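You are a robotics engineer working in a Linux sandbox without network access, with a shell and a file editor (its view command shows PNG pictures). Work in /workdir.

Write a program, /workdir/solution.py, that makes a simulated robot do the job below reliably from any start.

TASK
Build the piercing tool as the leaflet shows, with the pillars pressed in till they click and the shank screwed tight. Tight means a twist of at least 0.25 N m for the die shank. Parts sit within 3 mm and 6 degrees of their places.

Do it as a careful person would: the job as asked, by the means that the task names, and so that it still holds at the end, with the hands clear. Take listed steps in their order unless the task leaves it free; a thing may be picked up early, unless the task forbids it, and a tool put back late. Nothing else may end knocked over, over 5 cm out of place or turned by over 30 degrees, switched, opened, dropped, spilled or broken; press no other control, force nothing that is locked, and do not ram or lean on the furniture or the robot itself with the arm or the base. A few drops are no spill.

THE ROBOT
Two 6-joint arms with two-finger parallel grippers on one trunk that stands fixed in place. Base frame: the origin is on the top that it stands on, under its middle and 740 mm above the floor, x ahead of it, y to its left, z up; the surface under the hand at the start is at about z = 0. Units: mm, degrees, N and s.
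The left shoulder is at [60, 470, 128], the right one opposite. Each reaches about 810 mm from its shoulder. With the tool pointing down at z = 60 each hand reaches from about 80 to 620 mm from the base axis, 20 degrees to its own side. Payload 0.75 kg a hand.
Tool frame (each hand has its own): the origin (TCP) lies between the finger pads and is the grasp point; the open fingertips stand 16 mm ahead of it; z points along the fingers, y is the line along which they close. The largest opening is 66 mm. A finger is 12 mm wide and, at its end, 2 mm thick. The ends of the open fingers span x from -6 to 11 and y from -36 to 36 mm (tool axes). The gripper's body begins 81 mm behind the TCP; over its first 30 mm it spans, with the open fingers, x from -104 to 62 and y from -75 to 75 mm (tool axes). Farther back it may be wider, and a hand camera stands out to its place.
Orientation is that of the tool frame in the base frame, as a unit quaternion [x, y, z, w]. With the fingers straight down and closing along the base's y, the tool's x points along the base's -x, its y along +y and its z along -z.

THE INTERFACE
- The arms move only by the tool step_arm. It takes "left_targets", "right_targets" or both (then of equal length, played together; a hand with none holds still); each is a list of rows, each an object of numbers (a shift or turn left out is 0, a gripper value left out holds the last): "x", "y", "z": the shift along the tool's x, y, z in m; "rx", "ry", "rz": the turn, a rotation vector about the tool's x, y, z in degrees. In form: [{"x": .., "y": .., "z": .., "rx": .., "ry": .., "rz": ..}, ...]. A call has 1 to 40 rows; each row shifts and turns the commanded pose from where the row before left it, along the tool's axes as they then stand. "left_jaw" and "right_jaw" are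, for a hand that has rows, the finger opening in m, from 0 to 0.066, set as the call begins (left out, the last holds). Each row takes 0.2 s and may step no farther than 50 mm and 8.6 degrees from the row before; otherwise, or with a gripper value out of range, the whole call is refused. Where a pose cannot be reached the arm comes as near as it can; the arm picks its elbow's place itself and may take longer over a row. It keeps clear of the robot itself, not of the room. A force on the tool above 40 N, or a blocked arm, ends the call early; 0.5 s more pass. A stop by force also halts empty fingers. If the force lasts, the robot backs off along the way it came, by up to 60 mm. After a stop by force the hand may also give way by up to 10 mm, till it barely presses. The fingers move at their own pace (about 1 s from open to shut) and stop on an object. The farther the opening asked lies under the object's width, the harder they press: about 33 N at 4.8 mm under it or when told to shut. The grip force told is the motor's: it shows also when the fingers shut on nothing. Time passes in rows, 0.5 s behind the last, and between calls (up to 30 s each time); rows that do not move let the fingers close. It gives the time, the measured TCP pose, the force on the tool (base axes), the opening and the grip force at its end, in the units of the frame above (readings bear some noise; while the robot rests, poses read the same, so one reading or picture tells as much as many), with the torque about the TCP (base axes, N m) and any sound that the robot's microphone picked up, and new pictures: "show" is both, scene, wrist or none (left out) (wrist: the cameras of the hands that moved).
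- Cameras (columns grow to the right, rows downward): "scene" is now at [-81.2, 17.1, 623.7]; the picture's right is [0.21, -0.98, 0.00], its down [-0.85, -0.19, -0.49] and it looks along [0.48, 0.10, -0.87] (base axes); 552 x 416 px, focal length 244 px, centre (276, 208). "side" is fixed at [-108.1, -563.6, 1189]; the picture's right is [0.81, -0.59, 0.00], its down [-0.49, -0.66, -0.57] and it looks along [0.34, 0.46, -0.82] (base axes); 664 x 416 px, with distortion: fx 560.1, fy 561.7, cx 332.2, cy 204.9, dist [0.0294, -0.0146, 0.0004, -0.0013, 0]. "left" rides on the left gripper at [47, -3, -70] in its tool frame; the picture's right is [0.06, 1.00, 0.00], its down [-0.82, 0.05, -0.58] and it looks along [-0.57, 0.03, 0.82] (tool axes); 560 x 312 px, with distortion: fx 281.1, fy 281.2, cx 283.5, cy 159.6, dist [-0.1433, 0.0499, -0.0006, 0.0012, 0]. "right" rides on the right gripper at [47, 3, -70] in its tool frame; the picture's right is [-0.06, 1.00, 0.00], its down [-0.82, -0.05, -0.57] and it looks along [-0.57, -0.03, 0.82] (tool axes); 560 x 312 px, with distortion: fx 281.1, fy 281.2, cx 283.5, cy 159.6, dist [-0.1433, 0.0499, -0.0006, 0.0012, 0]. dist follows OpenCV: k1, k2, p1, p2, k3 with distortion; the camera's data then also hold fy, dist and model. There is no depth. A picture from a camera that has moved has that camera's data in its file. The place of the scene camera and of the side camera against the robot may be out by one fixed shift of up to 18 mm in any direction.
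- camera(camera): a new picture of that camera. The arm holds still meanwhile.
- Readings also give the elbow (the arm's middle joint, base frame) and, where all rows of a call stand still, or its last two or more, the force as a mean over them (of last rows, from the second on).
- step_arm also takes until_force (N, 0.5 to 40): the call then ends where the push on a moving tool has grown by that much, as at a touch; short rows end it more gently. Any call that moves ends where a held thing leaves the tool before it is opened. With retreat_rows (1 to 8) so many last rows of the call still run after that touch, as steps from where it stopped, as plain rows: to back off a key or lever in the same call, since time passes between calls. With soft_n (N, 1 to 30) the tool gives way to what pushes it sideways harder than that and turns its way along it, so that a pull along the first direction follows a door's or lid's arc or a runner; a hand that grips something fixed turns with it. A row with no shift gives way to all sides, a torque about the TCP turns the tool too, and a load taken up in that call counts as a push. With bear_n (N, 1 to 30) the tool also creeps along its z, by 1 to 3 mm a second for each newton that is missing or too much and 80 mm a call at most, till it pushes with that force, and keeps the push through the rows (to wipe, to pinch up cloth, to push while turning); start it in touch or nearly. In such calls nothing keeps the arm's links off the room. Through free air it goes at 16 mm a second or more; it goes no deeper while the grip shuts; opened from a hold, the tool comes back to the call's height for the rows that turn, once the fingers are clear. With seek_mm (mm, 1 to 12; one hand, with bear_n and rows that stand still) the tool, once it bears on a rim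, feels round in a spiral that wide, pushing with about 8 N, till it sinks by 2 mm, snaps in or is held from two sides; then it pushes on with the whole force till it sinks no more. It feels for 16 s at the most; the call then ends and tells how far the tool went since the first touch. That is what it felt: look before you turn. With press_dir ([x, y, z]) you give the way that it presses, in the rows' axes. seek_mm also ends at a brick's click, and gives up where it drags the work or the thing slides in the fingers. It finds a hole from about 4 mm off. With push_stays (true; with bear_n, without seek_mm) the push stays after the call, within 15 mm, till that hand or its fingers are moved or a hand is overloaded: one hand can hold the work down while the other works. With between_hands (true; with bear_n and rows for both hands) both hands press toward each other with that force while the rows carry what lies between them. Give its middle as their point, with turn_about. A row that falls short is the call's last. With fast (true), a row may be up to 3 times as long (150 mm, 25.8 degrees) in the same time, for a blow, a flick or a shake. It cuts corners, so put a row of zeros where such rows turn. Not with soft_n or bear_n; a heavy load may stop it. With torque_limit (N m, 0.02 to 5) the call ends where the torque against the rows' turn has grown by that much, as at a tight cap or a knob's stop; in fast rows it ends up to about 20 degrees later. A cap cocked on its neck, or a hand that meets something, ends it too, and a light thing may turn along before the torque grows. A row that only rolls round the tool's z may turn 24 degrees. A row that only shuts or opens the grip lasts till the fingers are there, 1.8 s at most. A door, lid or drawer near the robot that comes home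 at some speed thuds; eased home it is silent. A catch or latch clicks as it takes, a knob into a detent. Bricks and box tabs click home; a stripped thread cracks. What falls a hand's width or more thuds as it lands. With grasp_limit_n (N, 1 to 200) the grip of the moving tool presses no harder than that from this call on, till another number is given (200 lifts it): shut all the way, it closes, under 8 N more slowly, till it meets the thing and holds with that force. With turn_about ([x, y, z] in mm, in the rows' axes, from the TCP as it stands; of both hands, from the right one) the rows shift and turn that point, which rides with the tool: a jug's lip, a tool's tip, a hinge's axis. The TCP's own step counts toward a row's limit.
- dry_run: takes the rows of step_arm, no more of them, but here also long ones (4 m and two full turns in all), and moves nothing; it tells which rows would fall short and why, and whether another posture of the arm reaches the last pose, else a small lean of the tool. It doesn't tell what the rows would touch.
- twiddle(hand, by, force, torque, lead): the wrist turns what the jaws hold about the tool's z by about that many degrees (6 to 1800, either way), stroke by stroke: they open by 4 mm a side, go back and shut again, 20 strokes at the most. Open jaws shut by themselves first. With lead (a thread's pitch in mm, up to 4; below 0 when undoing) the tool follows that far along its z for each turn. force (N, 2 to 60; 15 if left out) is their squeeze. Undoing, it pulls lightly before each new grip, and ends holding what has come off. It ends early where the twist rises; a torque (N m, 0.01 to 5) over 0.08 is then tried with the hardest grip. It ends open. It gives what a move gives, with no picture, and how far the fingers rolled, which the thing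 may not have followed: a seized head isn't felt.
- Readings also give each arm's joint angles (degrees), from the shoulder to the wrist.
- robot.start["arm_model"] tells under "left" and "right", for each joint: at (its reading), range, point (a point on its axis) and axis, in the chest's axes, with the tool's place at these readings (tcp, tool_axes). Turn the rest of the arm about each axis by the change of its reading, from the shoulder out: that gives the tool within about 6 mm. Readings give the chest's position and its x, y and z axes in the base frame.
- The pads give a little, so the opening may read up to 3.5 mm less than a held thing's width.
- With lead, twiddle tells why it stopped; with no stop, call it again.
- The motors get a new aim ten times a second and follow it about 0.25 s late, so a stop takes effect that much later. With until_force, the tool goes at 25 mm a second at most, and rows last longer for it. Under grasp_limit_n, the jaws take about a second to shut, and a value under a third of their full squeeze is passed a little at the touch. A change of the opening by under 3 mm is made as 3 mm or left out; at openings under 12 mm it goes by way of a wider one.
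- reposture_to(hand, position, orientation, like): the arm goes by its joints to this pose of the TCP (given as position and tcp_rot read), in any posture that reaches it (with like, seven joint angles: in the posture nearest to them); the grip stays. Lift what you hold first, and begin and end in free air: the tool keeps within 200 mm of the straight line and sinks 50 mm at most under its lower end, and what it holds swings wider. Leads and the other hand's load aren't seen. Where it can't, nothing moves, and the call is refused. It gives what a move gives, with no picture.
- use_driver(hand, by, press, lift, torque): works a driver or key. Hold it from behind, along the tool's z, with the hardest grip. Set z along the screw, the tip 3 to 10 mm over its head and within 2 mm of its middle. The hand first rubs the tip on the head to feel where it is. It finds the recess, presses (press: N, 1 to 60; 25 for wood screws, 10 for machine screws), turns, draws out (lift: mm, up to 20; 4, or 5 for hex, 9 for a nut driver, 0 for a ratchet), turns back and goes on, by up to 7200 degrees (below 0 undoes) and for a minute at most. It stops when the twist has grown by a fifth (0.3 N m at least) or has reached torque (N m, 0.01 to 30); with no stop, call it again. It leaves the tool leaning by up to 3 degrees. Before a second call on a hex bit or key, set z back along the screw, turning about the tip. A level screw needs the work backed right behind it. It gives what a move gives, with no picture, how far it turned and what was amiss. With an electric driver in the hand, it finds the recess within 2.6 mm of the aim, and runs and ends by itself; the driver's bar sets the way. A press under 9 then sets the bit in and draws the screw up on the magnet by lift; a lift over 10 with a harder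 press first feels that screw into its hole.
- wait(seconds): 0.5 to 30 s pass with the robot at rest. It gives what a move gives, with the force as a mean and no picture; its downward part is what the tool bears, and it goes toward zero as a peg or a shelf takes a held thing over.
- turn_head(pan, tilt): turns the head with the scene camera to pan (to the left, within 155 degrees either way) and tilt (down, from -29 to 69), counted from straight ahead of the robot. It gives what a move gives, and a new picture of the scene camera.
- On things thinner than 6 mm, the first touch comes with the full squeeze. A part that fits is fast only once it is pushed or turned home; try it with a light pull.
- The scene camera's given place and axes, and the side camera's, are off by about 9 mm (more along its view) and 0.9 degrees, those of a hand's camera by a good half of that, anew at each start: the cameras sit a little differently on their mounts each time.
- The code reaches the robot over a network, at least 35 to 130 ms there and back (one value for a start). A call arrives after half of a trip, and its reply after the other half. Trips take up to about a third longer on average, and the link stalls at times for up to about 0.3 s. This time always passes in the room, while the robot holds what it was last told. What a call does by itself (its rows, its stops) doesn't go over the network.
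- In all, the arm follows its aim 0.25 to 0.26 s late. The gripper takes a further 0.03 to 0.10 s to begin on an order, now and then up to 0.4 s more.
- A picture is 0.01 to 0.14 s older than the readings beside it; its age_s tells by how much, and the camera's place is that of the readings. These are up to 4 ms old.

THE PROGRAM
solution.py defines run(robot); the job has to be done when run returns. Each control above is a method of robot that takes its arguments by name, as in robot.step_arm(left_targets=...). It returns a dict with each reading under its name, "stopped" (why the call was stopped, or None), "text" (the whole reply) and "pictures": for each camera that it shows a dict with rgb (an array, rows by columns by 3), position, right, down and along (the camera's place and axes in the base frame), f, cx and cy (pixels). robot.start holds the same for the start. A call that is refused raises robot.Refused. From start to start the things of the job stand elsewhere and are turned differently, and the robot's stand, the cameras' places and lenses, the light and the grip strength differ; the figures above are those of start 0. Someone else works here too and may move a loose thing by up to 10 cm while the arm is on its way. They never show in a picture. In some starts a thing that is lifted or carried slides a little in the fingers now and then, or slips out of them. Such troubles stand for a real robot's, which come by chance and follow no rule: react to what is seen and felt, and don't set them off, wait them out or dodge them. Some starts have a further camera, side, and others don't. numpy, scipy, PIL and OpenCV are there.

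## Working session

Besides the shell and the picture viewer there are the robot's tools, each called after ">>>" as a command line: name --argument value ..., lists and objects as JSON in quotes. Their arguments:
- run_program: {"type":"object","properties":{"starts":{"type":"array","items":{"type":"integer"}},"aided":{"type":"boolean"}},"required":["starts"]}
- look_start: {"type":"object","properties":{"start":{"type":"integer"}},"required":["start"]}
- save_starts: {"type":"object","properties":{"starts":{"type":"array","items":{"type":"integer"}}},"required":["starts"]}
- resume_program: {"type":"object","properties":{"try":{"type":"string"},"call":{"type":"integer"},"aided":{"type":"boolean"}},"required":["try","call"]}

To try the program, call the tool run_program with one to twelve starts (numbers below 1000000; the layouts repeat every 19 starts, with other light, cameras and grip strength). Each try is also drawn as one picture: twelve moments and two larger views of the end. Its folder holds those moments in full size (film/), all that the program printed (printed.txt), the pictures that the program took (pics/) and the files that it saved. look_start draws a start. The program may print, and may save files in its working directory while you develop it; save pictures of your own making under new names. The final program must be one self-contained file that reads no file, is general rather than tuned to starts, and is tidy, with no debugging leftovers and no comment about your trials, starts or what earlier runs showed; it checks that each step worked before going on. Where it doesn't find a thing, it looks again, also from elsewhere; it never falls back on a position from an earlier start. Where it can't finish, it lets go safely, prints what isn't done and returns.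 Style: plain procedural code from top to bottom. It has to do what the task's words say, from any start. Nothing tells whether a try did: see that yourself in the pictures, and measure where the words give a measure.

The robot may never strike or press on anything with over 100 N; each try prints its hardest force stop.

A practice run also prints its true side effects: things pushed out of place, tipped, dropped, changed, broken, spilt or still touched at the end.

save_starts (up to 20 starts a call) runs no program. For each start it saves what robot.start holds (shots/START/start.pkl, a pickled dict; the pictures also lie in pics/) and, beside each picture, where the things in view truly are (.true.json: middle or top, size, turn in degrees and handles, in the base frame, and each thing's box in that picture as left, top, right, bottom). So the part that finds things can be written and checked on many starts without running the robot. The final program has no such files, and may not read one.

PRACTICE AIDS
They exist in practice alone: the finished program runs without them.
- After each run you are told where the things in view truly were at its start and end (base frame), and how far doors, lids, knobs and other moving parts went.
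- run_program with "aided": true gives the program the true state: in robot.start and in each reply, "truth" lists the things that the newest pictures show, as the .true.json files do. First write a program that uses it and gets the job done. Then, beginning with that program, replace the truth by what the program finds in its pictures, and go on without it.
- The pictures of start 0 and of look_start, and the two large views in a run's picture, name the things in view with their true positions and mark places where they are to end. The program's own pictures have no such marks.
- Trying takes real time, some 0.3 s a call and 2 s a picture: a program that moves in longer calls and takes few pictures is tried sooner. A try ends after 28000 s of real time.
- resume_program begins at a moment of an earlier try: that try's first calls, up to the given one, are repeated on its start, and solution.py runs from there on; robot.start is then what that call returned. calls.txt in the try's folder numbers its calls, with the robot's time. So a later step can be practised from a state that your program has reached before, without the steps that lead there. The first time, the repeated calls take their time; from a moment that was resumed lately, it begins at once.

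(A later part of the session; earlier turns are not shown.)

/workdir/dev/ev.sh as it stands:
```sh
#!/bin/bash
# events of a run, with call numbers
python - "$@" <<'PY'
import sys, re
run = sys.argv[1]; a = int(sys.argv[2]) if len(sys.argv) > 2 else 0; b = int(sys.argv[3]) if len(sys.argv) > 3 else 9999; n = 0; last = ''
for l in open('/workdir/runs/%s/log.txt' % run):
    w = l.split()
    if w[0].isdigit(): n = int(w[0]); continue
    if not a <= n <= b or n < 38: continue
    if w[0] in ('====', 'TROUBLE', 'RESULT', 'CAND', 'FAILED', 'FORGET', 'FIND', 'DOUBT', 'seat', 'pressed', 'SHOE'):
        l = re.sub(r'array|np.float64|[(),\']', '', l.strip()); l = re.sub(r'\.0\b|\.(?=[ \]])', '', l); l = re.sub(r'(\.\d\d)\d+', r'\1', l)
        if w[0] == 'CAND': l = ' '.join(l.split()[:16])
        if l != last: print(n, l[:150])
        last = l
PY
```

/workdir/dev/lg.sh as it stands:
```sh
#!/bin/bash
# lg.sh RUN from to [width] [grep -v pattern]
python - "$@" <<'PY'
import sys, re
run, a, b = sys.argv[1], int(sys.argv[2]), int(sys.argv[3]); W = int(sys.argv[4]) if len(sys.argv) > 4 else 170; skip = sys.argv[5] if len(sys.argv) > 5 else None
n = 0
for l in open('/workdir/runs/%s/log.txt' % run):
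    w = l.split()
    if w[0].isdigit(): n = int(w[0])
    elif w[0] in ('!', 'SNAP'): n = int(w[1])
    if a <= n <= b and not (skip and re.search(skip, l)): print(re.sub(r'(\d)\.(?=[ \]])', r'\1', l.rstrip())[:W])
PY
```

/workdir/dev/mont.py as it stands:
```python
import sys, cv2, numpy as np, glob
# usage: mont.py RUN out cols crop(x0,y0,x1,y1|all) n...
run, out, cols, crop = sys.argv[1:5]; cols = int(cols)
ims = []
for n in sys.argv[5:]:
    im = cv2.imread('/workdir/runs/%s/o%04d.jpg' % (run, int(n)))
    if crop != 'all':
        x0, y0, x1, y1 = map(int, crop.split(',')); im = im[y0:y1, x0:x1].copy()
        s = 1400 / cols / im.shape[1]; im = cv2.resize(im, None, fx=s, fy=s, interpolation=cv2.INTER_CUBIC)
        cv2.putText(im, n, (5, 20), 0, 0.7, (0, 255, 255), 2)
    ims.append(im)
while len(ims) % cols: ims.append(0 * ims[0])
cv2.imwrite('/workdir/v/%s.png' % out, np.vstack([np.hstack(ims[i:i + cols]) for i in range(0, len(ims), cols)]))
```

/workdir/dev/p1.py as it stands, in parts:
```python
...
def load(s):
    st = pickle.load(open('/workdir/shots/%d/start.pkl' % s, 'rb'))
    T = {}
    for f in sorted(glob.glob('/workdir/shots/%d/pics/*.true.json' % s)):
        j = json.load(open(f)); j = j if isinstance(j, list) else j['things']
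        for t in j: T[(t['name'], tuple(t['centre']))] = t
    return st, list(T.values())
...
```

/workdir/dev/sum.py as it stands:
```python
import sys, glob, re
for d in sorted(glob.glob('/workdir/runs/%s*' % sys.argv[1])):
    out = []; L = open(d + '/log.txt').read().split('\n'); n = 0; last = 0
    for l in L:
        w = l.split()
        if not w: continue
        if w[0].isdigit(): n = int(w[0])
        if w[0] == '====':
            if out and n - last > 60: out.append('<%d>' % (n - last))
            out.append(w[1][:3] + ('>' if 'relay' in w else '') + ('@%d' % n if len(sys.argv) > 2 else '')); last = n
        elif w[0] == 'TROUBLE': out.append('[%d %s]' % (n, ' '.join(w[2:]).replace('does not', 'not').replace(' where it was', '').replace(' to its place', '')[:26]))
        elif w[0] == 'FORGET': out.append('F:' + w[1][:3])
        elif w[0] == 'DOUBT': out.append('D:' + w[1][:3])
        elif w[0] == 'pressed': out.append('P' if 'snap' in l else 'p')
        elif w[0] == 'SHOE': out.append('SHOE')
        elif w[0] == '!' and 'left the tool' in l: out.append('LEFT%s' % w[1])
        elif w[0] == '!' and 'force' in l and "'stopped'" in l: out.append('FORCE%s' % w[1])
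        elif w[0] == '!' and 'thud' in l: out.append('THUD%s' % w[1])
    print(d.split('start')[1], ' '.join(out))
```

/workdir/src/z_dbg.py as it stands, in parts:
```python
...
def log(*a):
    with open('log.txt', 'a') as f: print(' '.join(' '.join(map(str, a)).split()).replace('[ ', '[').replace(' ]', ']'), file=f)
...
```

```bash
cd /workdir; python dev/sum.py 026 x; dev/ev.sh 026_start119 250 600; dev/ev.sh 026_start123 100 200; dev/lg.sh 026_start123 120 200 170 | tail -70
```

```text
119 dow@37 dow@66 blo@102 but@130 but@161 [166 button not show] D:but F:but but@189 p <86> bri@275 pil@303 P pil@352 F:pil [396 pillar is not] <177> sta@529 [529 hand can take the pillar w] sta@531 [531 hand can take the pillar w] sta@533 [533 hand can take the pillar w] sta@535 [535 hand can take the pillar w] sta@535 [535 hand can take the pillar w] sta@535 [535 hand can take the pillar w]
120 dow>@37 dow@59 dow>@96 dow@122 blo@152 but@187 p <65> but@252 bri@305 pil>@336 pil@359 [362 pillar not show] D:pil F:pil sta@385 sta@403 pil@422 P pil>@471 pil@495 [498 pillar not show] D:pil F:pil sta@521 LEFT535 F:pil [536 pillar is not] sta@553 sta@575 pil@599 LEFT614 F:pil [615 pillar is not] sta@627 [637 left hand has no free way] sta@648 [651 pillar not show] D:pil F:pil sta@678 pil@696 P spr@740 spr@772 bus@806 bus>@836 bus@856 pla@891 p p p <83> pun@974 pun@1006 sha@1050
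121 dow@37 dow@66 blo@110 but>@139 but@158 but>@191 but@209 bri@240 pil@270 P pil>@313 pil@333 P spr@381 spr@415 bus@453 bus@485 pla@518 p pun@572 pun@603 <159> sha@762
122 dow@37 dow@69 blo@107 but@139 but@174 bri@207 LEFT219 F:bri [220 bridge is not] bri@233 pil@259 P pil>@303 pil@326 P spr@374 spr@415 bus@453 bus@487 pla@518 p pun@571 pun@604 <68> sha@672
123 dow@37 dow@72 blo>@110 F:blo [123 block is not] blo>@137 [141 found no way there; nothin] blo>@144 [148 found no way there; nothin] blo>@151 [155 found no way there; nothin] blo>@158 [162 found no way there; nothin] blo>@165 [169 found no way there; nothin] blo>@172 [180 found no way there; nothin]
124 dow@43 dow@79 blo@110 [115 block not show] D:blo F:blo blo@137 but@167 but@194 p bri@247 pil@272 P pil>@325 pil@352 P spr@398 spr@437 bus@477 bus@511 pla@544 pun@581 pun@611 sha@641
125 dow@37 dow@72 blo@101 but@132 but@166 bri@205 pil@230 P pil@276 P spr@320 spr@358 bus@395 bus>@427 [429 bush not show] D:bus F:bus bus>@454 bus@471 pla@504 p p [574 plate not sit] <72> pla@576 p pun@629 pun@659 sha@690
126 dow@37 dow@77 blo@109 but@139 but@171 [173 button not show] D:but F:but but@195 bri@225 pil@253 P pil@297 P spr@343 spr@381 bus@417 bus@451 pla@480 p pun@537 pun>@568 pun@586 sha@615
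127 dow@37 dow@73 blo@108 [113 block not show] D:blo F:blo blo@139 but@169 p <66> but>@235 but@254 bri@285 pil@312 P pil>@358 pil@376 P spr@427 spr>@464 spr@481 bus@520 bus@552 pla@582 p <62> pun@644 <66> pun@710 sha@744
128 dow@37 dow@67 blo>@98 blo@117 but@148 but@184 bri>@230 bri@250 [262 right hand has no free way] bri@274 pil@305 P pil@352 P spr@398 spr@442 bus@482 bus@514 pla>@546 pla@570 p pun@627 pun@660 sha@695
129 dow@37 dow@68 blo@107 but@136 but@165 p bri@219 pil@244 P pil@287 P spr@333 spr@370 bus@403 bus@438 pla@471 p p [542 plate not sit] <73> pla@544 p <69> pun@613 pun@645 sha@676
130 dow@37 dow@69 blo@102 but@131 but@166 bri@201 pil@231 P pil>@276 pil@295 P spr@338 spr@377 bus@413 bus@443 pla@472 p pun@526 pun>@556 pun@573 sha@606
257 seat button [-0.33 -0.1 27.64] err [-28.9 2 -0.3] z 27 tilt 2/1
271 pressed []
275 seat button [-0.07 -0.16 24.43] err [-28.5 1.1 0.5] z 24 tilt 0/0.9
275 ==== bridge left 0 2.6 t 621.4
303 seat bridge [0.18 0.52 40.36] err [1.1 1.5 -0.4] z 40 tilt 0/0.5 yaw 0/0
303 ==== pillar right 0 0.5 t 684.1
338 seat pillar [-0.27 -0.04 6.13] err [-128.6 1.1 1.1] z 5 tilt 0/0.5
348 pressed [snap]
352 seat pillar [-0.17 -0.09 4.77] err [-128.6 0.7 0.8] z 4 tilt 0/0.4
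352 ==== pillar right 16 1.8 t 784
396 FORGET pillar [365 59 19] [[353 -63 54] [4 104] 0 -77]
396 TROUBLE the pillar is not where it was
406 CAND pillar 3 18 [L [309 30] 0.25 U [546 90] 0.2 U [285 36] 0.2
413 CAND pillar 4 7 [L [309 -3] 0.22 L [309 30] 0.22 U [285 48] 0.17
413 FIND pillar 4 None
419 CAND pillar 4 26 [U [519 183] 0.21 U [546 90] 0.18 U [540 183] 0.17
419 FIND pillar 4 None
425 CAND pillar 4 27 [U [546 90] 0.19 U [552 -54] 0.18 U [546 81] 0.16
425 FIND pillar 4 None
431 CAND pillar 4 28 [U [510 42] 0.19 U [546 90] 0.19 U [510 108] 0.18
431 FIND pillar 4 None
464 CAND pillar 16 106 [L [402 -426] 0.42 L [417 -384] 0.42 U [405 -459] 0.38
470 CAND pillar 4 54 [U [456 -423] 0.38 L [549 -450] 0.33 U [531 -372] 0.28
470 FIND pillar 4 None
476 CAND pillar 4 56 [U [564 -396] 0.37 L [417 -384] 0.35 L [417 -387] 0.34
476 FIND pillar 4 None
482 CAND pillar 4 46 [L [408 -444] 0.42 L [459 -423] 0.33 U [405 -459] 0.32
482 FIND pillar 4 None
488 CAND pillar 4 43 [L [549 -312] 0.36 U [471 -429] 0.23 U [465 -465] 0.23
488 FIND pillar 4 None
522 CAND pillar 16 91 [L [315 60] 0.71 L [291 27] 0.46 L [405 -438] 0.43
529 CAND pillar 4 10 [L [315 60] 0.72 L [291 27] 0.23 U [309 63] 0.23
529 FIND pillar 4 True [329 45] -137
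529 ==== stand pillar left inf inf inf
529 TROUBLE no hand can take the pillar where it lies
531 ==== stand pillar left inf inf inf
531 TROUBLE no hand can take the pillar where it lies
533 ==== stand pillar left inf inf inf
533 TROUBLE no hand can take the pillar where it lies
535 ==== stand pillar left inf inf inf
535 TROUBLE no hand can take the pillar where it lies
535 ==== stand pillar left inf inf inf
535 TROUBLE no hand can take the pillar where it lies
535 ==== stand pillar left inf inf inf
535 TROUBLE no hand can take the pillar where it lies
110 seat dowel [0.03 -0.06 10.29] err [63.9 22.6 0.3] z 10 tilt 0/0.3
110 ==== block left 32 6 relay t 255.6
123 FORGET block [192 397 -0] [[197 392 8] [0 16] 0 37]
123 TROUBLE the block is not where it was
132 CAND block 3 3 [U [192 396] 0.96 U [192 396] 0.96 U [192 396] 0.95]
137 CAND block 3 3 [U [192 396] 0.96 U [189 396] 0.95 U [192 396] 0.95]
137 FIND block 3 False [192 397] 38
137 ==== block left 32 7 relay t 338.1
141 TROUBLE it found no way there; nothing moved
144 ==== block left 32 8.5 relay t 353.2
148 TROUBLE it found no way there; nothing moved
151 ==== block left 32 8.5 relay t 364.2
155 TROUBLE it found no way there; nothing moved
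158 ==== block left 32 10.4 relay t 374.9
162 TROUBLE it found no way there; nothing moved
165 ==== block left 32 12.3 relay t 385.7
169 TROUBLE it found no way there; nothing moved
172 ==== block left 40 9.4 relay t 396.4
180 TROUBLE it found no way there; nothing moved
129 l n11 [215 342 214] miss [2.5 4.2 13.8] F [-2 -0 -1] w 66.0
130 LOOK l [-0 0.2 -0.2 0 -0.1 -0.1] shoe:1.00/1.5/0.7 plate:0.98/0.5/0.2 bridge:0.94/0.3/0.4 shank:0.80/0.4/0.5 spring:0.94/0.3/0.6 spring:0.94/0.4/0.2 bush:0.76/0.2/0.6
131 l n12 [183 471 215] miss [12.6 0.8 15.3] F [1 -0 1] w 66.0
132 LOOK l [0 -0 -0 0 0 0.1] plate:1.00/1.8/0.4 shank:0.90/0.4/0.2 spring:0.98/0.4/0.5 spring:0.98/0.3/0.2
CAND block 3 3 [('U', [192.0, 396.0], 0.96), ('U', [192.0, 396.0], 0.96), ('U', [192.0, 396.0], 0.95)] [([197.0, 392.0, 8.0], [0.0, 16.0], 0, 37.0)]
133 l n34 [97 334 107] miss [-18.7 -2.2 14.8] F [1 0 1] w 66.0
134 LOOK l [0 -0.4 0.4 -0.1 0 -0.1] shank:0.84/1.9/0.8 spring:0.88/0.9/0.6
136 l n67 [225 516 109] miss [9.5 -8.8 16.4] F [1 -0 1] w 66.0
137 LOOK l [-0.1 0.1 0 -0.1 0.1 0.2] shoe:1.00/1.4/0.3 plate:0.90/0.4/0.8 shank:0.96/0.3/0.2 spring:0.98/0.7/0.5 button:0.93/0.3/0.7 button:0.80/0.2/0.9 punch:0.87/0.2/0.
CAND block 3 3 [('U', [192.0, 396.0], 0.96), ('U', [189.0, 396.0], 0.95), ('U', [192.0, 396.0], 0.95)] [([197.0, 392.0, 8.0], [0.0, 16.0], 0, 37.0)]
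FIND block 3 (False, array([192., 397]), np.float64(38.0))
==== block left 32 7.0 relay t 338.1
138 l n15 [221 418 86] miss [1.8 0.5 16.4] F [0 0 1] w 66.0
139 LOOK l [-0.5 0.1 0.3 0 -0 -0.1] plate:0.94/1.5/0.4 block:1.00/1.3/1.0 shank:0.92/0.4/0.3
140 l n5 [204 411 58] miss [-1.9 3.4 14.8] F [1 0 1] w 66.0
141 LOOK l [0.2 -0.1 0 0 -0 -0] block:0.92/1.0/0.7 shank:0.88/0.5/0.4
! 142 step_arm {'left hand out of reach, approached as far as the arm can': "row 4 (row 4: the arm would meet the robot's body; short by 7.0 mm and 0.0 degrees)"}
TROUBLE it found no way there; nothing moved
144 l n7 [215 419 88] miss [-0.4 -3 -3.2] F [-0 -0 -1] w 66.0
SNAP 144 block
==== block left 32 8.5 relay t 353.2
145 l n4 [218 416 68] miss [-1 -1.5 -1.5] F [1 -0 1] w 66.0
146 LOOK l [0 0.1 -0 -0 -0 -0] block:0.98/0.7/0.8 shank:0.88/0.4/0.2
147 l n4 [204 408 44] miss [-2.4 0.3 0.5] F [0 0 1] w 66.0
148 LOOK l [0 0.2 -0.1 -0 0.1 0] block:0.92/1.1/0.8 shank:0.90/0.5/0.5
! 149 step_arm {'left hand out of reach, approached as far as the arm can': "row 2 (row 2: the arm would meet the robot's body; short by 4.0 mm and 0.0 degrees)"}
TROUBLE it found no way there; nothing moved
151 l n7 [218 418 73] miss [-0.5 -2 -2.9] F [0 1 -0] w 66.0
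SNAP 151 block
==== block left 32 8.5 relay t 364.2
152 l n3 [218 416 67] miss [-0.7 -1.3 -2.4] F [0 -0 1] w 66.0
153 LOOK l [0.1 -0.1 0.1 0 0 0] block:0.99/0.9/0.3 shank:0.91/0.4/0.5
154 l n4 [204 407 43] miss [-2 -0.7 -0.1] F [0 0 1] w 66.0
155 LOOK l [-0.2 -0.2 -0.1 0 0 0.1] block:0.90/1.1/0.8 shank:0.93/0.5/0.4
! 156 step_arm {'left hand out of reach, approached as far as the arm can': "row 2 (row 2: the arm would meet the robot's body; short by 4.0 mm and 0.0 degrees)"}
TROUBLE it found no way there; nothing moved
158 l n7 [217 417 71] miss [-0.8 -1.3 -2.6] F [-0 -1 -1] w 66.0
SNAP 158 block
==== block left 32 10.4 relay t 374.9
159 l n3 [219 418 68] miss [0.1 0.2 -1.4] F [2 0 -1] w 66.0
160 LOOK l [0 0.1 -0.1 -0 0 -0.1] block:0.98/0.9/0.6 shank:0.88/0.4/0.3 spring:0.88/1.1/0.2
161 l n4 [203 406 42] miss [-2.6 -1.4 -1.5] F [0 -0 1] w 66.0
162 LOOK l [-0 -0 0 -0 0 0] block:0.91/1.1/0.3 shank:0.95/0.5/0.3
! 163 step_arm {'left hand out of reach, approached as far as the arm can': "row 2 (row 2: the arm would meet the robot's body; short by 3.0 mm and 0.0 degrees)"}
TROUBLE it found no way there; nothing moved
165 l n7 [217 416 70] miss [-0.4 -1.8 -2.9] F [1 0 -2] w 66.0
SNAP 165 block
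==== block left 32 12.3 relay t 385.7
166 l n3 [220 417 68] miss [0.6 -0.8 -1.3] F [2 -0 -0] w 66.0
167 LOOK l [-0.1 -0 0.2 0 0 -0] block:0.98/0.9/0.3 shank:0.95/0.4/0.5 spring:0.89/1.0/0.6
168 l n4 [203 407 42] miss [-2.6 -1 -1.6] F [0 0 1] w 66.0
169 LOOK l [0.1 -0.1 -0.2 0 0 0] block:0.92/1.1/0.7 shank:0.88/0.5/0.6
! 170 step_arm {'left hand out of reach, approached as far as the arm can': "row 2 (row 2: the arm would meet the robot's body; short by 3.0 mm and 0.0 degrees)"}
TROUBLE it found no way there; nothing moved
172 l n7 [216 416 69] miss [-1 -2 -3] F [0 0 -2] w 66.0
SNAP 172 block
==== block left 40 9.4 relay t 396.4
173 l n4 [225 421 63] miss [-1 -2 -2.2] F [-2 -1 0] w 66.0
174 LOOK l [-0.3 0.1 0.2 0.1 0 0.1] plate:0.96/1.2/0.9 block:0.93/1.0/1.1 shank:0.86/0.3/0.3 spring:0.83/0.9/0.5
175 l n4 [208 409 40] miss [-1.9 -0.9 -0.6] F [1 0 1] w 66.0
176 LOOK l [0.4 -0.1 -0.2 -0 -0 -0.1] block:0.88/1.1/1.0 shank:0.97/0.4/0.4
177 l n5 [198 403 26] miss [-1.4 0.7 1] F [1 0 1] w 66.0
178 LOOK l [0.1 -0 -0.2 -0 0 -0] block:0.88/1.1/0.7 shank:0.87/0.5/0.3
179 l n5 [197 403 26] miss [1.3 3.1 5.6] F [1 0 1] w 66.0
180 l n4 [195 403 27] miss [-0.8 3.1 6.9] F [-1 0 1] w 66.0
! 181 step_arm {'left hand out of reach, approached as far as the arm can': "row 1 (row 1: the arm would meet the robot's body; short by 5.0 mm and 1.0 degrees)"}
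TROUBLE it found no way there; nothing moved
183 l n7 [217 417 56] miss [0.8 -1.2 -1.7] F [-1 -1 -1] w 66.0
185 l n38 [329 426 254] miss [9.4 -2.1 -5.6] F [-0 0 -1] w 66.0
END 422.4
```

```bash
cd /workdir && dev/lg.sh 026_start123 110 128 220; python - <<'E'
import pickle
L=pickle.load(open('/workdir/runs/026_start123/log.pkl','rb'))
for e in L:
    if e['n'] in (118,119,120,140,142,143,147,149,177,179,180,181):
        r=e['r']; print(e['n'], e['call'], r['left_position'], r['left_joint angles'], r['left_elbow'], e.get('aim'))
E
grep -h "would meet" runs/02[0-6]*/log.txt | wc -l;  grep -c "would meet" runs/02[0-6]*/log.txt | grep -v ':0'
```

```text
110 LOOK r [-0.2 -0.6 -0.1 -0 -0 0] shoe:0.94/1.2/1.2 rack:0.98/0.6/0.7 bridge:0.65/0.9/0.6 bush:0.60/0.4/0.3 punch:0.91/0.3/0.5 pillar:0.85/0.5/0.2 dowel:0.56/1.3/0.5 dowel:0.66/0.6/0.3
seat dowel [0.03 -0.06 10.29] err [63.9 22.6 0.3] z 10 tilt 0/0.3
SNAP 110 block
==== block left 32 6.0 relay t 255.6
111 r n22 [319 -429 263] miss [-0.7 0.7 3.1] F [2 0 1] w 66.0
112 l n36 [219 419 70] miss [-0.1 0.6 -0.1] F [1 0 1] w 66.0
113 LOOK l [0.4 1 0.1 -0.2 -0.4 0.1] block:0.99/4.1/1.1 shank:0.87/0.8/0.7 spring:0.84/1.8/0.9
114 l n4 [206 409 42] miss [0.3 1 -1.2] F [0 0 1] w 66.0
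115 LOOK l [0.3 -0 -0.2 -0 0.1 -0.1] block:0.93/1.3/0.8 shank:0.79/0.5/0.5
! 116 step_arm {'left hand out of reach, approached as far as the arm can': "row 4 (row 4: the arm would meet the robot's body; short by 5.0 mm and 0.0 degrees)"}
117 l n5 [201 405 34] miss [3.6 4 8.4] F [1 -1 1] w 66.0
118 LOOK l [0.1 -0.1 -0.2 -0 0 0.1] block:0.92/0.9/0.7 shank:0.79/0.5/0.4
119 l n10 [200 405 34] miss [5.6 6 13] F [1 -0 -0] w 66.0
120 l n7 [201 405 36] miss [6 5.9 15.6] F [1 1 1] w 66.0
121 l n7 [200 404 38] miss [5.4 5.2 17.6] F [-1 1 0] w 66.0
122 l n8 [200 404 40] miss [5 5.4 19.8] F [0 0 0] w 66.0
123 l n9 [199 404 44] miss [4.3 4.9 23.6] F [0 1 0] w 66.0
FORGET block [192 397 -0] [([197.0, 392.0, 8.0], [0.0, 16.0], 0, 37.0)]
TROUBLE the block is not where it was
126 l n7 [232 421 139] miss [8.5 0.8 22.3] F [-2 -2 -1] w 8.0
SNAP 126 block
127 l n33 [94 339 218] miss [-7.4 5.9 18.1] F [1 1 1] w 66.0
128 LOOK l [-0.2 -0.2 -0.3 0 0 -0] plate:0.89/1.2/0.4 shank:0.81/0.5/0.5 spring:0.96/0.6/0.8 spring:0.95/0.7/0.2 punch:1.00/0.4/0.4
118 step_arm [206.0, 399.1, 32.2] [2.4, -5.4, 0.0, 144.8, 20.7, 66.2, -149.5] [91.0, 469.1, 431.8] None
119 step_arm [205.5, 399.0, 31.6] [2.4, -5.4, 0.0, 145.0, 20.9, 66.0, -149.5] [91.0, 469.1, 431.8] [ -4.22679376   7.27486656 135.89869131 -22.5545596   62.29861474
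 150.39253031]
120 step_arm [205.9, 398.8, 34.2] [2.4, -5.8, 0.0, 144.7, 20.8, 66.8, -149.4] [89.0, 469.0, 433.1] [ -4.61577483   7.60882622 136.19071449 -22.85395116  62.05953941
 150.55519009]
140 step_arm [209.5, 405.3, 56.2] [1.4, -8.0, 0.0, 141.5, 18.6, 73.4, -148.5] [76.8, 470.0, 433.0] [ -4.15485138   6.02247744 135.15889909 -21.43323464  65.72642603
 149.37920549]
142 step_arm [201.9, 404.2, 55.7] [1.8, -8.0, 0.0, 142.3, 18.6, 74.2, -148.7] [77.0, 468.7, 433.0] None
143 step_arm [201.7, 404.2, 55.5] [1.8, -8.0, 0.0, 142.3, 18.6, 74.1, -148.7] [77.0, 468.7, 433.0] None
147 step_arm [208.9, 402.3, 42.1] [1.4, -6.9, 0.0, 143.6, 20.1, 68.9, -149.3] [83.2, 469.0, 433.0] [ -3.84855917   5.98329442 135.40940613 -21.50875228  65.59979313
 149.53530704]
149 step_arm [206.6, 401.6, 39.8] [1.7, -6.8, 0.0, 144.2, 20.1, 68.2, -149.3] [83.9, 469.0, 433.1] None
177 step_arm [202.2, 397.5, 22.9] [-0.7, 1.9, 0.0, 143.3, 23.5, 68.9, -154.9] [129.9, 471.1, 426.0] [  0.44037398  12.04980375 134.80413837 -24.69795315  65.90179829
 154.83425608]
179 step_arm [201.7, 397.4, 22.8] [-0.7, 2.0, 0.0, 143.3, 23.5, 68.9, -154.9] [129.9, 471.1, 426.0] [ -0.2368332   12.84279446 135.50963833 -25.26801787  64.54759713
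 155.26086072]
180 step_arm [199.6, 397.3, 24.0] [-0.6, 2.0, 0.0, 143.3, 23.3, 69.6, -154.9] [129.9, 471.1, 426.0] [ -0.59559044  13.21493827 135.57663966 -25.38080907  64.46028537
 155.21874938]
181 step_arm [199.6, 397.3, 24.0] [-0.6, 2.0, 0.0, 143.3, 23.3, 69.6, -154.9] [129.9, 471.1, 426.0] None
12
runs/023_start113/log.txt:5
runs/026_start123/log.txt:7
```

View /workdir/runs/026_start123/film.png

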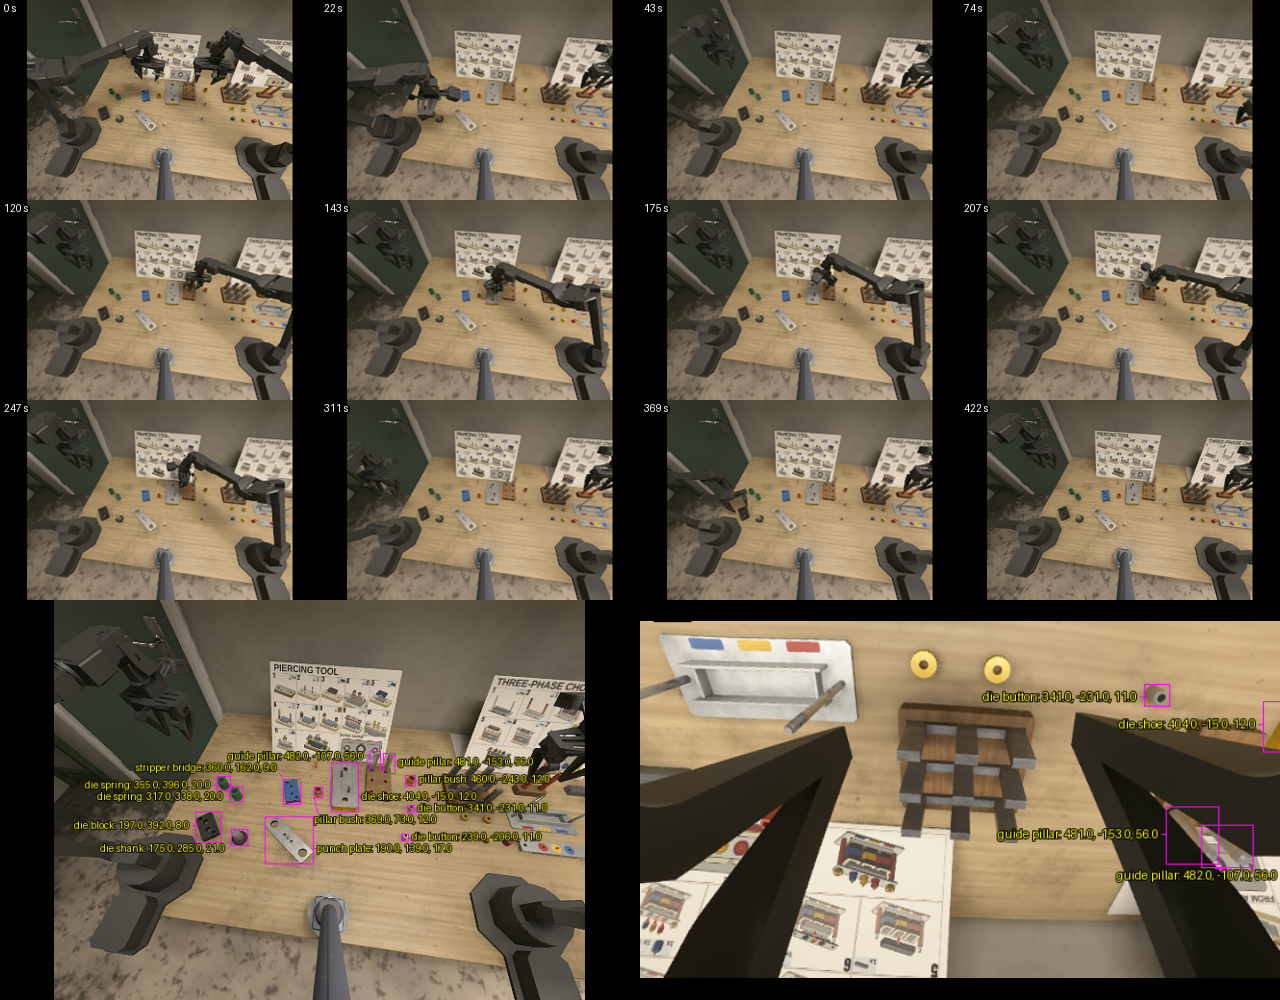

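```bash
cd /workdir && grep -B3 "would meet" runs/023_start113/log.txt | cut -c1-200 | head -30; dev/lg.sh 026_start119 352 400 200; grep -l dry_run dev/*.py runs/*/calls.txt 2>/dev/null | head
```

```text
571 l n7 [118. 270. 121.] miss [0.4 0.7 0.2] F [-0. -0. -2.] w 63.9
SNAP 571 button
DOUBT button
! 572 step_arm {'left hand out of reach, approached as far as the arm can': "row 21 (row 21: the arm would meet the robot's body; short by 5.0 mm and 0.0 degrees)"}
--
575 l n7 [40. 315. 123.] miss [0.3 -1.4 0.8] F [-0. 0. -2.] w 63.9
SNAP 575 button
DOUBT button
! 576 step_arm {'left hand out of reach, approached as far as the arm can': "row 5 (row 5: the arm would meet the robot's body; short by 4.0 mm and 0.0 degrees)"}
--
579 l n7 [41. 312. 119.] miss [1.3 0.3 -0.6] F [-0. 1. -2.] w 63.9
SNAP 579 button
DOUBT button
! 580 step_arm {'left hand out of reach, approached as far as the arm can': "row 4 (row 4: the arm would meet the robot's body; short by 4.0 mm and 0.0 degrees)"}
--
583 l n7 [40. 314. 124.] miss [-0.1 -0.2 0.7] F [-1. 0. -1.] w 63.9
SNAP 583 button
DOUBT button
! 584 step_arm {'left hand out of reach, approached as far as the arm can': "row 5 (row 5: the arm would meet the robot's body; short by 4.0 mm and 0.0 degrees)"}
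--
587 l n7 [42. 314. 121.] miss [0.1 0.9 0.] F [0. 1. -0.] w 63.9
SNAP 587 button
DOUBT button
! 588 step_arm {'left hand out of reach, approached as far as the arm can': "row 5 (row 5: the arm would meet the robot's body; short by 5.0 mm and 0.0 degrees)"}
352 LOOK r [-0.3 -0 0.2 -0 0.1 0.1] shoe:0.99/1.1/0.5 rack:1.00/0.6/0.8 block:0.98/0.3/0.5 bridge:0.56/0.4/0.7 bush:0.74/0.5/0.5 punch:0.85/0.3/0.6 pillar:0.66/1.4/2.0 dowel:0.66/0.3/0.6
seat pillar [-0.17 -0.09 4.77] err [-128.6 0.7 0.8] z 4 tilt 0/0.4
SNAP 352 pillar
==== pillar right 16 1.8 t 784.0
353 r n18 [421 -239 162] miss [-0.7 1.3 -1.8] F [3 -0 0] w 58.5
354 LOOK r [0.2 0.7 -0.1 0 0 0.2] shoe:0.98/1.5/0.5 rack:0.97/0.6/1.0 block:0.56/0.4/0.2 bridge:0.90/0.4/0.2 bush:0.61/0.4/0.9 pillar:0.93/0.6/0.4 pillar:0.70/0.6/0.4 dowel:0.55/0.3/0.7
355 r n4 [429 -236 135] miss [-0.8 -0.9 0.2] F [0 0 1] w 32.5
356 LOOK r [-0.1 -0.3 -0.1 0.1 -0 0] shoe:0.98/0.9/0.9 rack:0.91/0.5/0.8 block:0.45/0.4/0.1 bush:0.64/0.4/0.4 pillar:0.67/0.6/0.2
357 r n13 [443 -224 72] miss [-0.7 -0.3 1.2] F [0 -1 0] w 32.5
358 LOOK r [0.1 0.1 0.4 -0 -0 0.1] rack:0.82/1.2/0.9 bush:0.81/0.6/1.1 pillar:0.65/1.0/0.5
359 r n5 [444 -222 65] miss [-0.8 0.5 0.3] F [-2 1 -1] w 32.5
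361 r n6 [444 -222 77] miss [0.5 0.4 -1.6] F [-0 0 -4] w 17.2 push -1.0
362 r n6 [445 -222 90] miss [1.7 -0.6 0.4] F [1 0 -1] w 17.2 push -1.0
363 LOOK r [0 0 -0.1 0 -0 -0.2] err [-426.6 -184.5 23.3] z 7 tilt 0/7.6 shoe:0.70/1.0/0.8 rack:0.93/0.6/1.5 bush:0.72/0.4/1.1 pillar:0.44/7.9/1.4
364 r n26 miss [6.6 -1.7 9.6] F [3 0 9] w 17.0 foot [70.7 -5.6 47.8] err [136.5 -9.3 23.7] z 23 tilt 4/1.9
365 LOOK r [0.3 -0.3 -0.1 -0 0 -0.2] err [136.1 -9.4 23.7] z 23 tilt 4/1.9 shoe:0.76/1.4/0.6 spring:0.97/1.4/0.3 pillar:0.23/1.1/0.3
366 r n6 miss [6.7 -2 15.5] F [4 -2 12] w 17.2 foot [71.4 -6 47.7] err [137.6 -9.3 23.6] z 23 tilt 4/2.8
367 LOOK r [-0 -0 0.1 0 0 0.1] err [137.6 -9.2 23.6] z 23 tilt 4/2.7 shoe:0.68/0.7/0.1 spring:0.90/0.6/0.8 pillar:0.15/1.1/0.1
368 r n12 miss [5.7 -1 18.8] F [-0 -0 15] w 17.2 foot [70.6 -4.8 47] err [136 -7 22.9] z 23 tilt 5/2.6
369 r n8 miss [5.6 -1.2 18.8] F [2 -0 18] w 17.2 foot [70.7 -4.9 46.9] err [135.9 -7.1 22.9] z 23 tilt 5/2.8
370 r n8 miss [4.3 -0.5 17.5] F [-1 -1 16] w 17.2 foot [69.5 -3.5 45.6] err [135 -4.9 21.6] z 23 tilt 6/2.4
371 r n13 miss [5.4 -1.9 17.5] F [1 0 18] w 17.2 push 0.0 foot [70.3 -5.2 40.7] err [135.4 -7.7 16.6] z 23 tilt 5/2.7
372 r n3 miss [1.7 -0 2.3] F [-2 -1 10] w 17.2 push 1.0 foot [71 -5.4 40.5] err [138.4 -9.7 16.5] z 23 tilt 3/1.0
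373 r n2 miss [1.2 0 1.4] F [-1 0 12] w 17.2 push 2.5 foot [71 -5.3 40.5] err [138.6 -9.7 16.5] z 23 tilt 3/0.8
374 r n5 miss [0.7 1 1] F [-3 1 14] w 17.2 push 2.5 foot [70.5 -4.2 40] err [138.5 -7.7 16] z 24 tilt 2/0.3
375 LOOK r [-0.1 -0.2 0 -0 -0 -0] err [138.5 -8 16.1] z 24 tilt 2/0.3 shoe:0.71/1.0/0.5 pillar:0.32/1.9/1.1
376 LOOK r [-0 -0.1 0.1 -0 -0 0] err [138.5 -8 16] z 24 tilt 2/0.3 shoe:0.80/0.6/0.4 pillar:0.31/2.2/1.3
377 r n5 miss [1.7 -2 7.8] F [5 -1 9] w 17.2 foot [65.4 -2.9 39.8] err [128.6 -5.4 15.8] z 23 tilt 9/1.1
378 LOOK r [0.2 -0.2 -0.2 -0 -0 -0.1] err [128.3 -5.3 16] z 23 tilt 9/1.1 shoe:0.86/1.0/0.3 bridge:1.00/0.9/1.2 spring:1.00/1.0/0.6 pillar:0.27/2.2/0.7 dowel:0.50/0.8/0.3
379 r n8 miss [3.4 -1.5 10.5] F [2 -1 17] w 17.2 foot [67.5 -3.7 38.6] err [132.4 -5.7 14.5] z 23 tilt 7/1.6
380 r n5 miss [1.7 -1.6 4.8] F [-1 -1 15] w 17.3 foot [65.5 -2.4 32.8] err [128.8 -3.9 8.8] z 23 tilt 9/1.0
381 r n3 miss [1 -1.6 3.6] F [-0 -1 17] w 17.2 foot [64.5 -2.3 31.6] err [128 -3.7 7.6] z 23 tilt 10/0.8
382 r n6 miss [2.2 -1.5 2.6] F [-1 -1 17] w 17.3 push 0.0 foot [65.7 -2.7 25.7] err [129.2 -4 1.7] z 23 tilt 9/0.8
383 r n2 miss [1.1 -0.1 0.9] F [-4 -1 16] w 17.2 push 1.0 foot [65.1 -2.3 24] err [129.3 -2.9 0] z 23 tilt 10/0.2
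384 r n2 miss [-1.2 -0.4 1.8] F [3 -0 14] w 17.2 push 1.0 foot [62.9 -0.9 23.3] err [125.2 -0.7 -0.7] z 22 tilt 12/0.3
385 r n2 miss [-1.3 -1.1 -1.7] F [-2 -1 16] w 17.2 push 1.0 foot [61.8 -0.2 19.1] err [123.4 0.7 -4.9] z 22 tilt 14/0.7
386 r n2 miss [-1.9 -0.5 0.3] F [-3 -1 16] w 17.2 push 1.0 foot [60.5 0.4 18.3] err [121.3 2.3 -4.8] z 22 tilt 16/1.0
387 LOOK r [-0.1 0.1 0 -0 0 0.1] err [121.4 2.4 -4.8] z 22 tilt 16/0.9 shoe:1.00/0.7/0.8 bridge:0.74/0.9/0.8 pillar:0.28/2.5/2.1 dowel:0.61/0.8/0.5
threaded
388 r n3 miss [-4.3 1.7 -8.3] F [-3 -1 16] w 17.6 push 1.0 foot [57.6 4.1 5.9] err [111.9 10.2 -14.2] z 20 tilt 26/1.9
390 r n10 [329 31 97] miss [-7.4 9.8 -30.7] F [4 -0 -1] w 27.2
391 r n14 [378 2 90] miss [-3.7 -1.2 -22.8] F [-4 0 -1] w 66.0
392 LOOK r [0 -0.3 -0.4 -0.1 0.1 -0.1] shoe:0.94/1.2/0.7 plate:0.97/1.2/0.7 block:0.85/0.6/0.5 bridge:0.53/0.6/2.2 shank:0.76/0.5/1.3 spring:1.00/0.4/0.4 spring:0.78/0.3/0.3 pillar:0.16/6.9/3.5 dowel:
393 r n26 [309 41 95] miss [-3.4 0.7 -17.7] F [6 -0 0] w 66.0
394 LOOK r [0.1 0.2 0.2 0 -0.1 0.1] shoe:0.77/1.3/0.5 rack:1.00/0.6/0.5 block:0.83/0.4/1.0 bridge:0.50/0.5/0.6 pillar:0.19/6.6/1.6 dowel:0.20/0.5/0.2
395 r n13 [336 8 102] miss [-2.9 -0.3 -10.5] F [6 0 0] w 66.0
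396 LOOK r [-0.3 0.2 -0.5 0 -0 -0.1] shoe:0.65/1.1/0.5 block:0.72/0.7/0.5 bridge:0.48/0.7/1.5 shank:0.89/0.6/0.6 pillar:0.57/1.9/2.7 pillar:0.08/6.5/0.8 dowel:0.38/0.5/0.7 dowel:0.31/0.4/0.5
guess None (0.11962614892834451, False) [-0 0 4.94] 0.00750400615084566
guess (0, 0.6, 0.8) (0.08685276840220799, False) [-0 0 4] 0.00750400615084566
guess (5.0, 5.0, 2) (0.12673635703736338, False) [-0 0 9] 0.00750400615084566
guess (15.0, 5.0, 2) (0.14429411316706128, False) [-0 0 19] 0.00750400615084566
FORGET pillar [365 59 19] [([353.0, -63.0, 54.0], [4.0, 104.0], 0, -77.0)]
TROUBLE the pillar is not where it was
398 r n7 [333 3 137] miss [-0.1 -0.1 -4.3] F [-0 -1 -1] w 66.0
SNAP 398 pillar
399 r n21 [316 -428 257] miss [-3.6 2.6 -3.2] F [2 0 1] w 66.0
400 l n15 [340 131 198] miss [-0.6 0.2 -1.7] F [-4 0 -1] w 65.7
```

View /workdir/runs/026_start119/film.png

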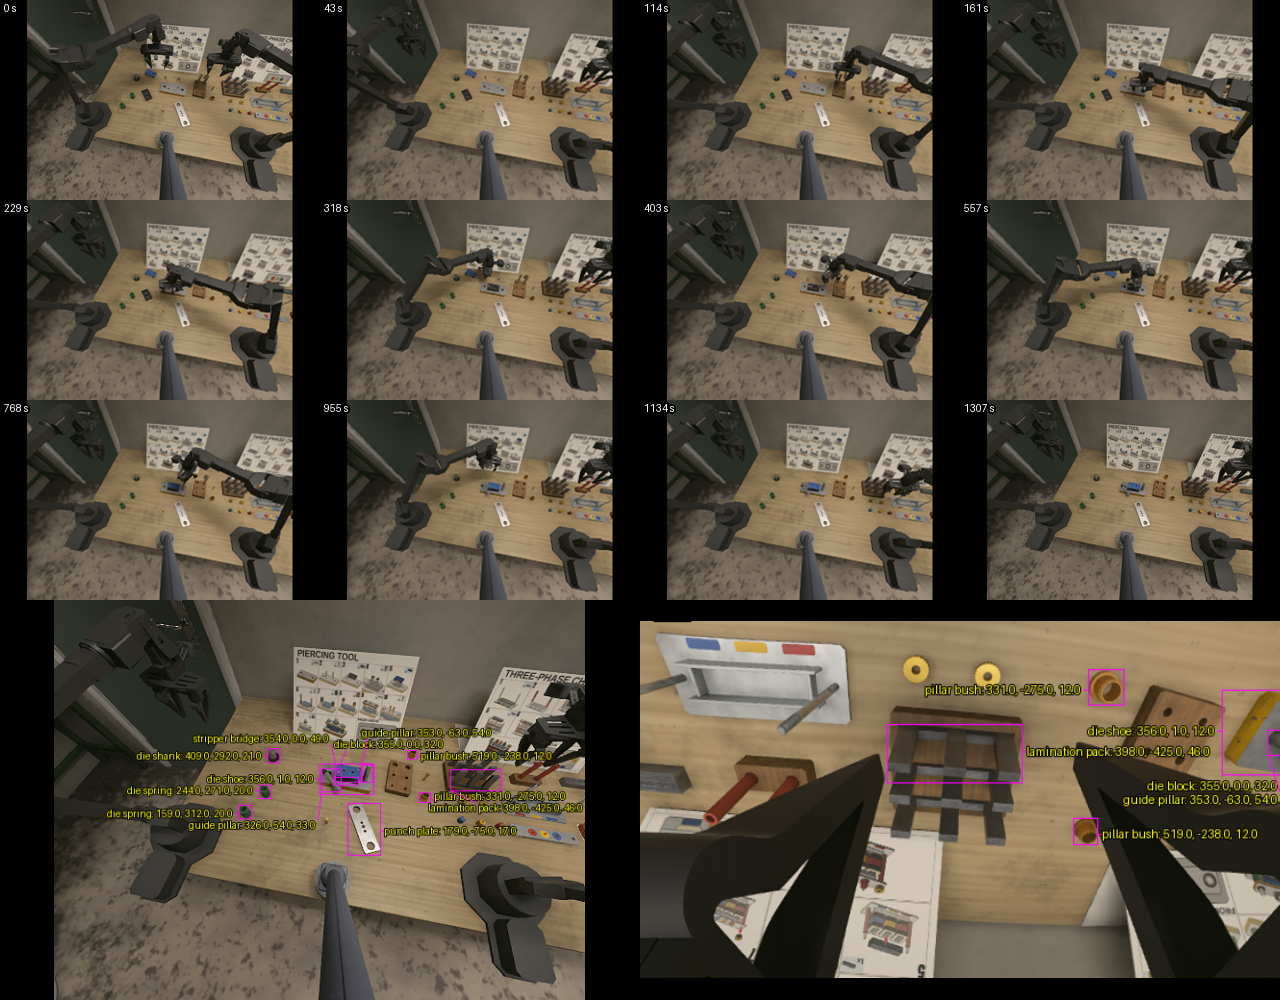

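```bash
cd /workdir && python dev/mont.py 026_start119 a 2 all 358 363 365 367 312 314; dev/lg.sh 026_start119 304 320 160 | grep LOOK
```

```text
306 LOOK r [-0.1 0.2 0.2 -0 0.1 0.1] shoe:0.99/1.3/0.3 rack:0.96/0.5/0.6 block:0.94/0.3/0.9 bridge:0.94/0.4/0.6 bush:0.65/0.5/0.8 pillar:0.63/0.6/0.4 pillar:0.5
308 LOOK r [-0.1 0.1 -0.1 -0 -0 0.1] shoe:1.00/0.8/0.9 rack:0.96/0.5/0.5 block:0.95/0.3/0.5 bush:0.68/0.5/0.5 pillar:0.62/0.6/0.4 pillar:0.63/0.8/0.6
310 LOOK r [0.5 -0 -0.3 0.1 0 -0.1] shoe:0.85/1.3/0.6 rack:0.91/0.9/0.8 bush:0.74/0.7/1.3 pillar:0.61/1.1/0.5 pillar:0.66/1.8/0.3
318 LOOK r [0.2 0 0.4 -0 0.1 0.1] err [-334.1 -188.8 0.3] z 29 tilt 0/0.1 shoe:0.98/0.9/0.4 rack:0.93/0.6/1.0 bush:0.75/0.6/0.4 pillar:0.40/6.0/0.4 pillar:0.59/
320 LOOK r [-0.1 0.1 -0.2 -0.1 -0.1 -0.1] err [-128 -1 0.2] z 37 tilt 0/0.5 shoe:1.00/1.1/0.5 plate:0.98/0.8/0.4 pillar:0.50/6.0/0.5[ WARN:0@0.028] global loadsave.cpp:275 findDecoder imread_('/workdir/runs/026_start119/o0312.jpg'): can't open/read file: check file path/integrity
[ WARN:0@0.029] global loadsave.cpp:275 findDecoder imread_('/workdir/runs/026_start119/o0314.jpg'): can't open/read file: check file path/integrity
Traceback (most recent call last):
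  File "/workdir/dev/mont.py", line 13, in <module>
    cv2.imwrite('/workdir/v/%s.png' % out, np.vstack([np.hstack(ims[i:i + cols]) for i in range(0, len(ims), cols)]))
                                           ~~~~~~~~~^^^^^^^^^^^^^^^^^^^^^^^^^^^^^^^^^^^^^^^^^^^^^^^^^^^^^^^^^^^^^^^^
ValueError: all the input arrays must have same number of dimensions, but the array at index 0 has 3 dimension(s) and the array at index 2 has 2 dimension(s)
```

View /workdir/v/a.png

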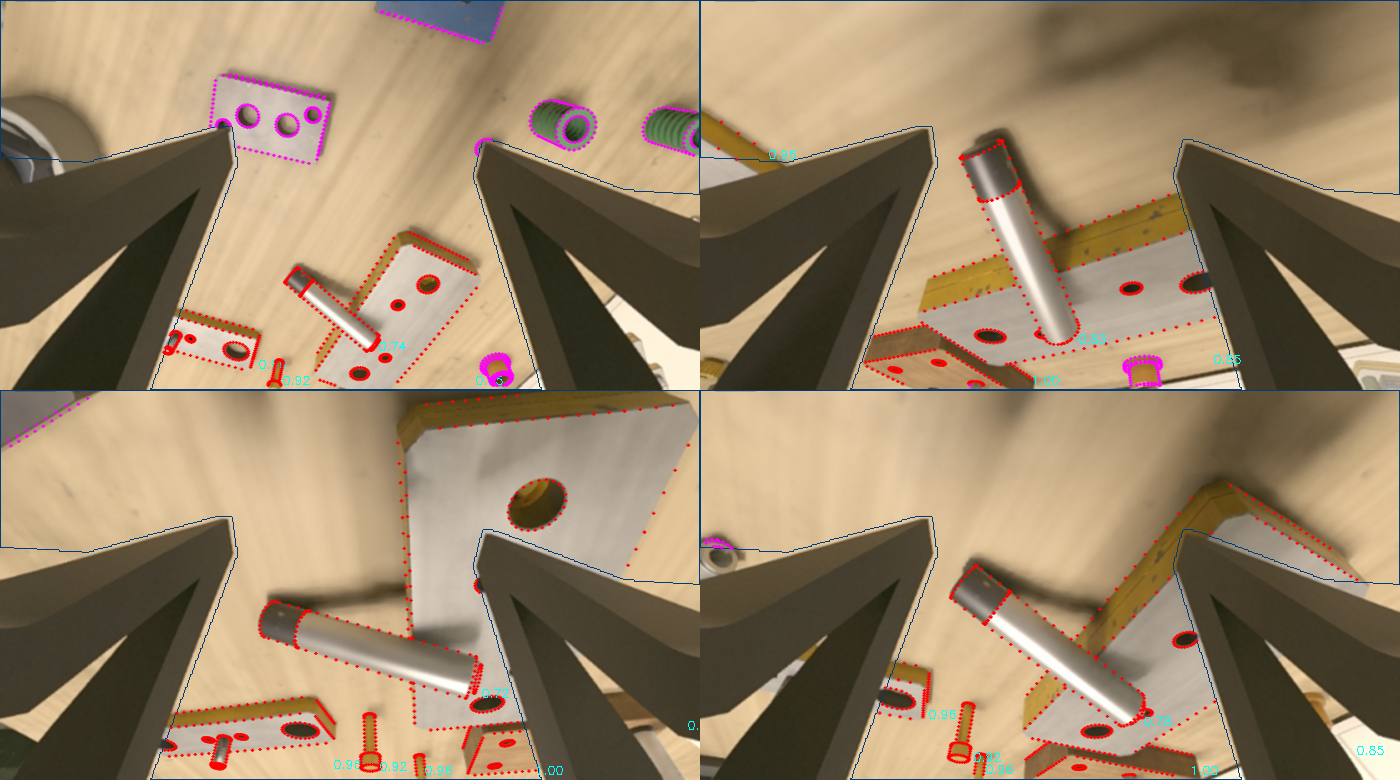

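```bash
cd /workdir && python dev/mont.py 026_start119 a 2 all 358 363 365 367 318 320
```

```text
(no output)
```

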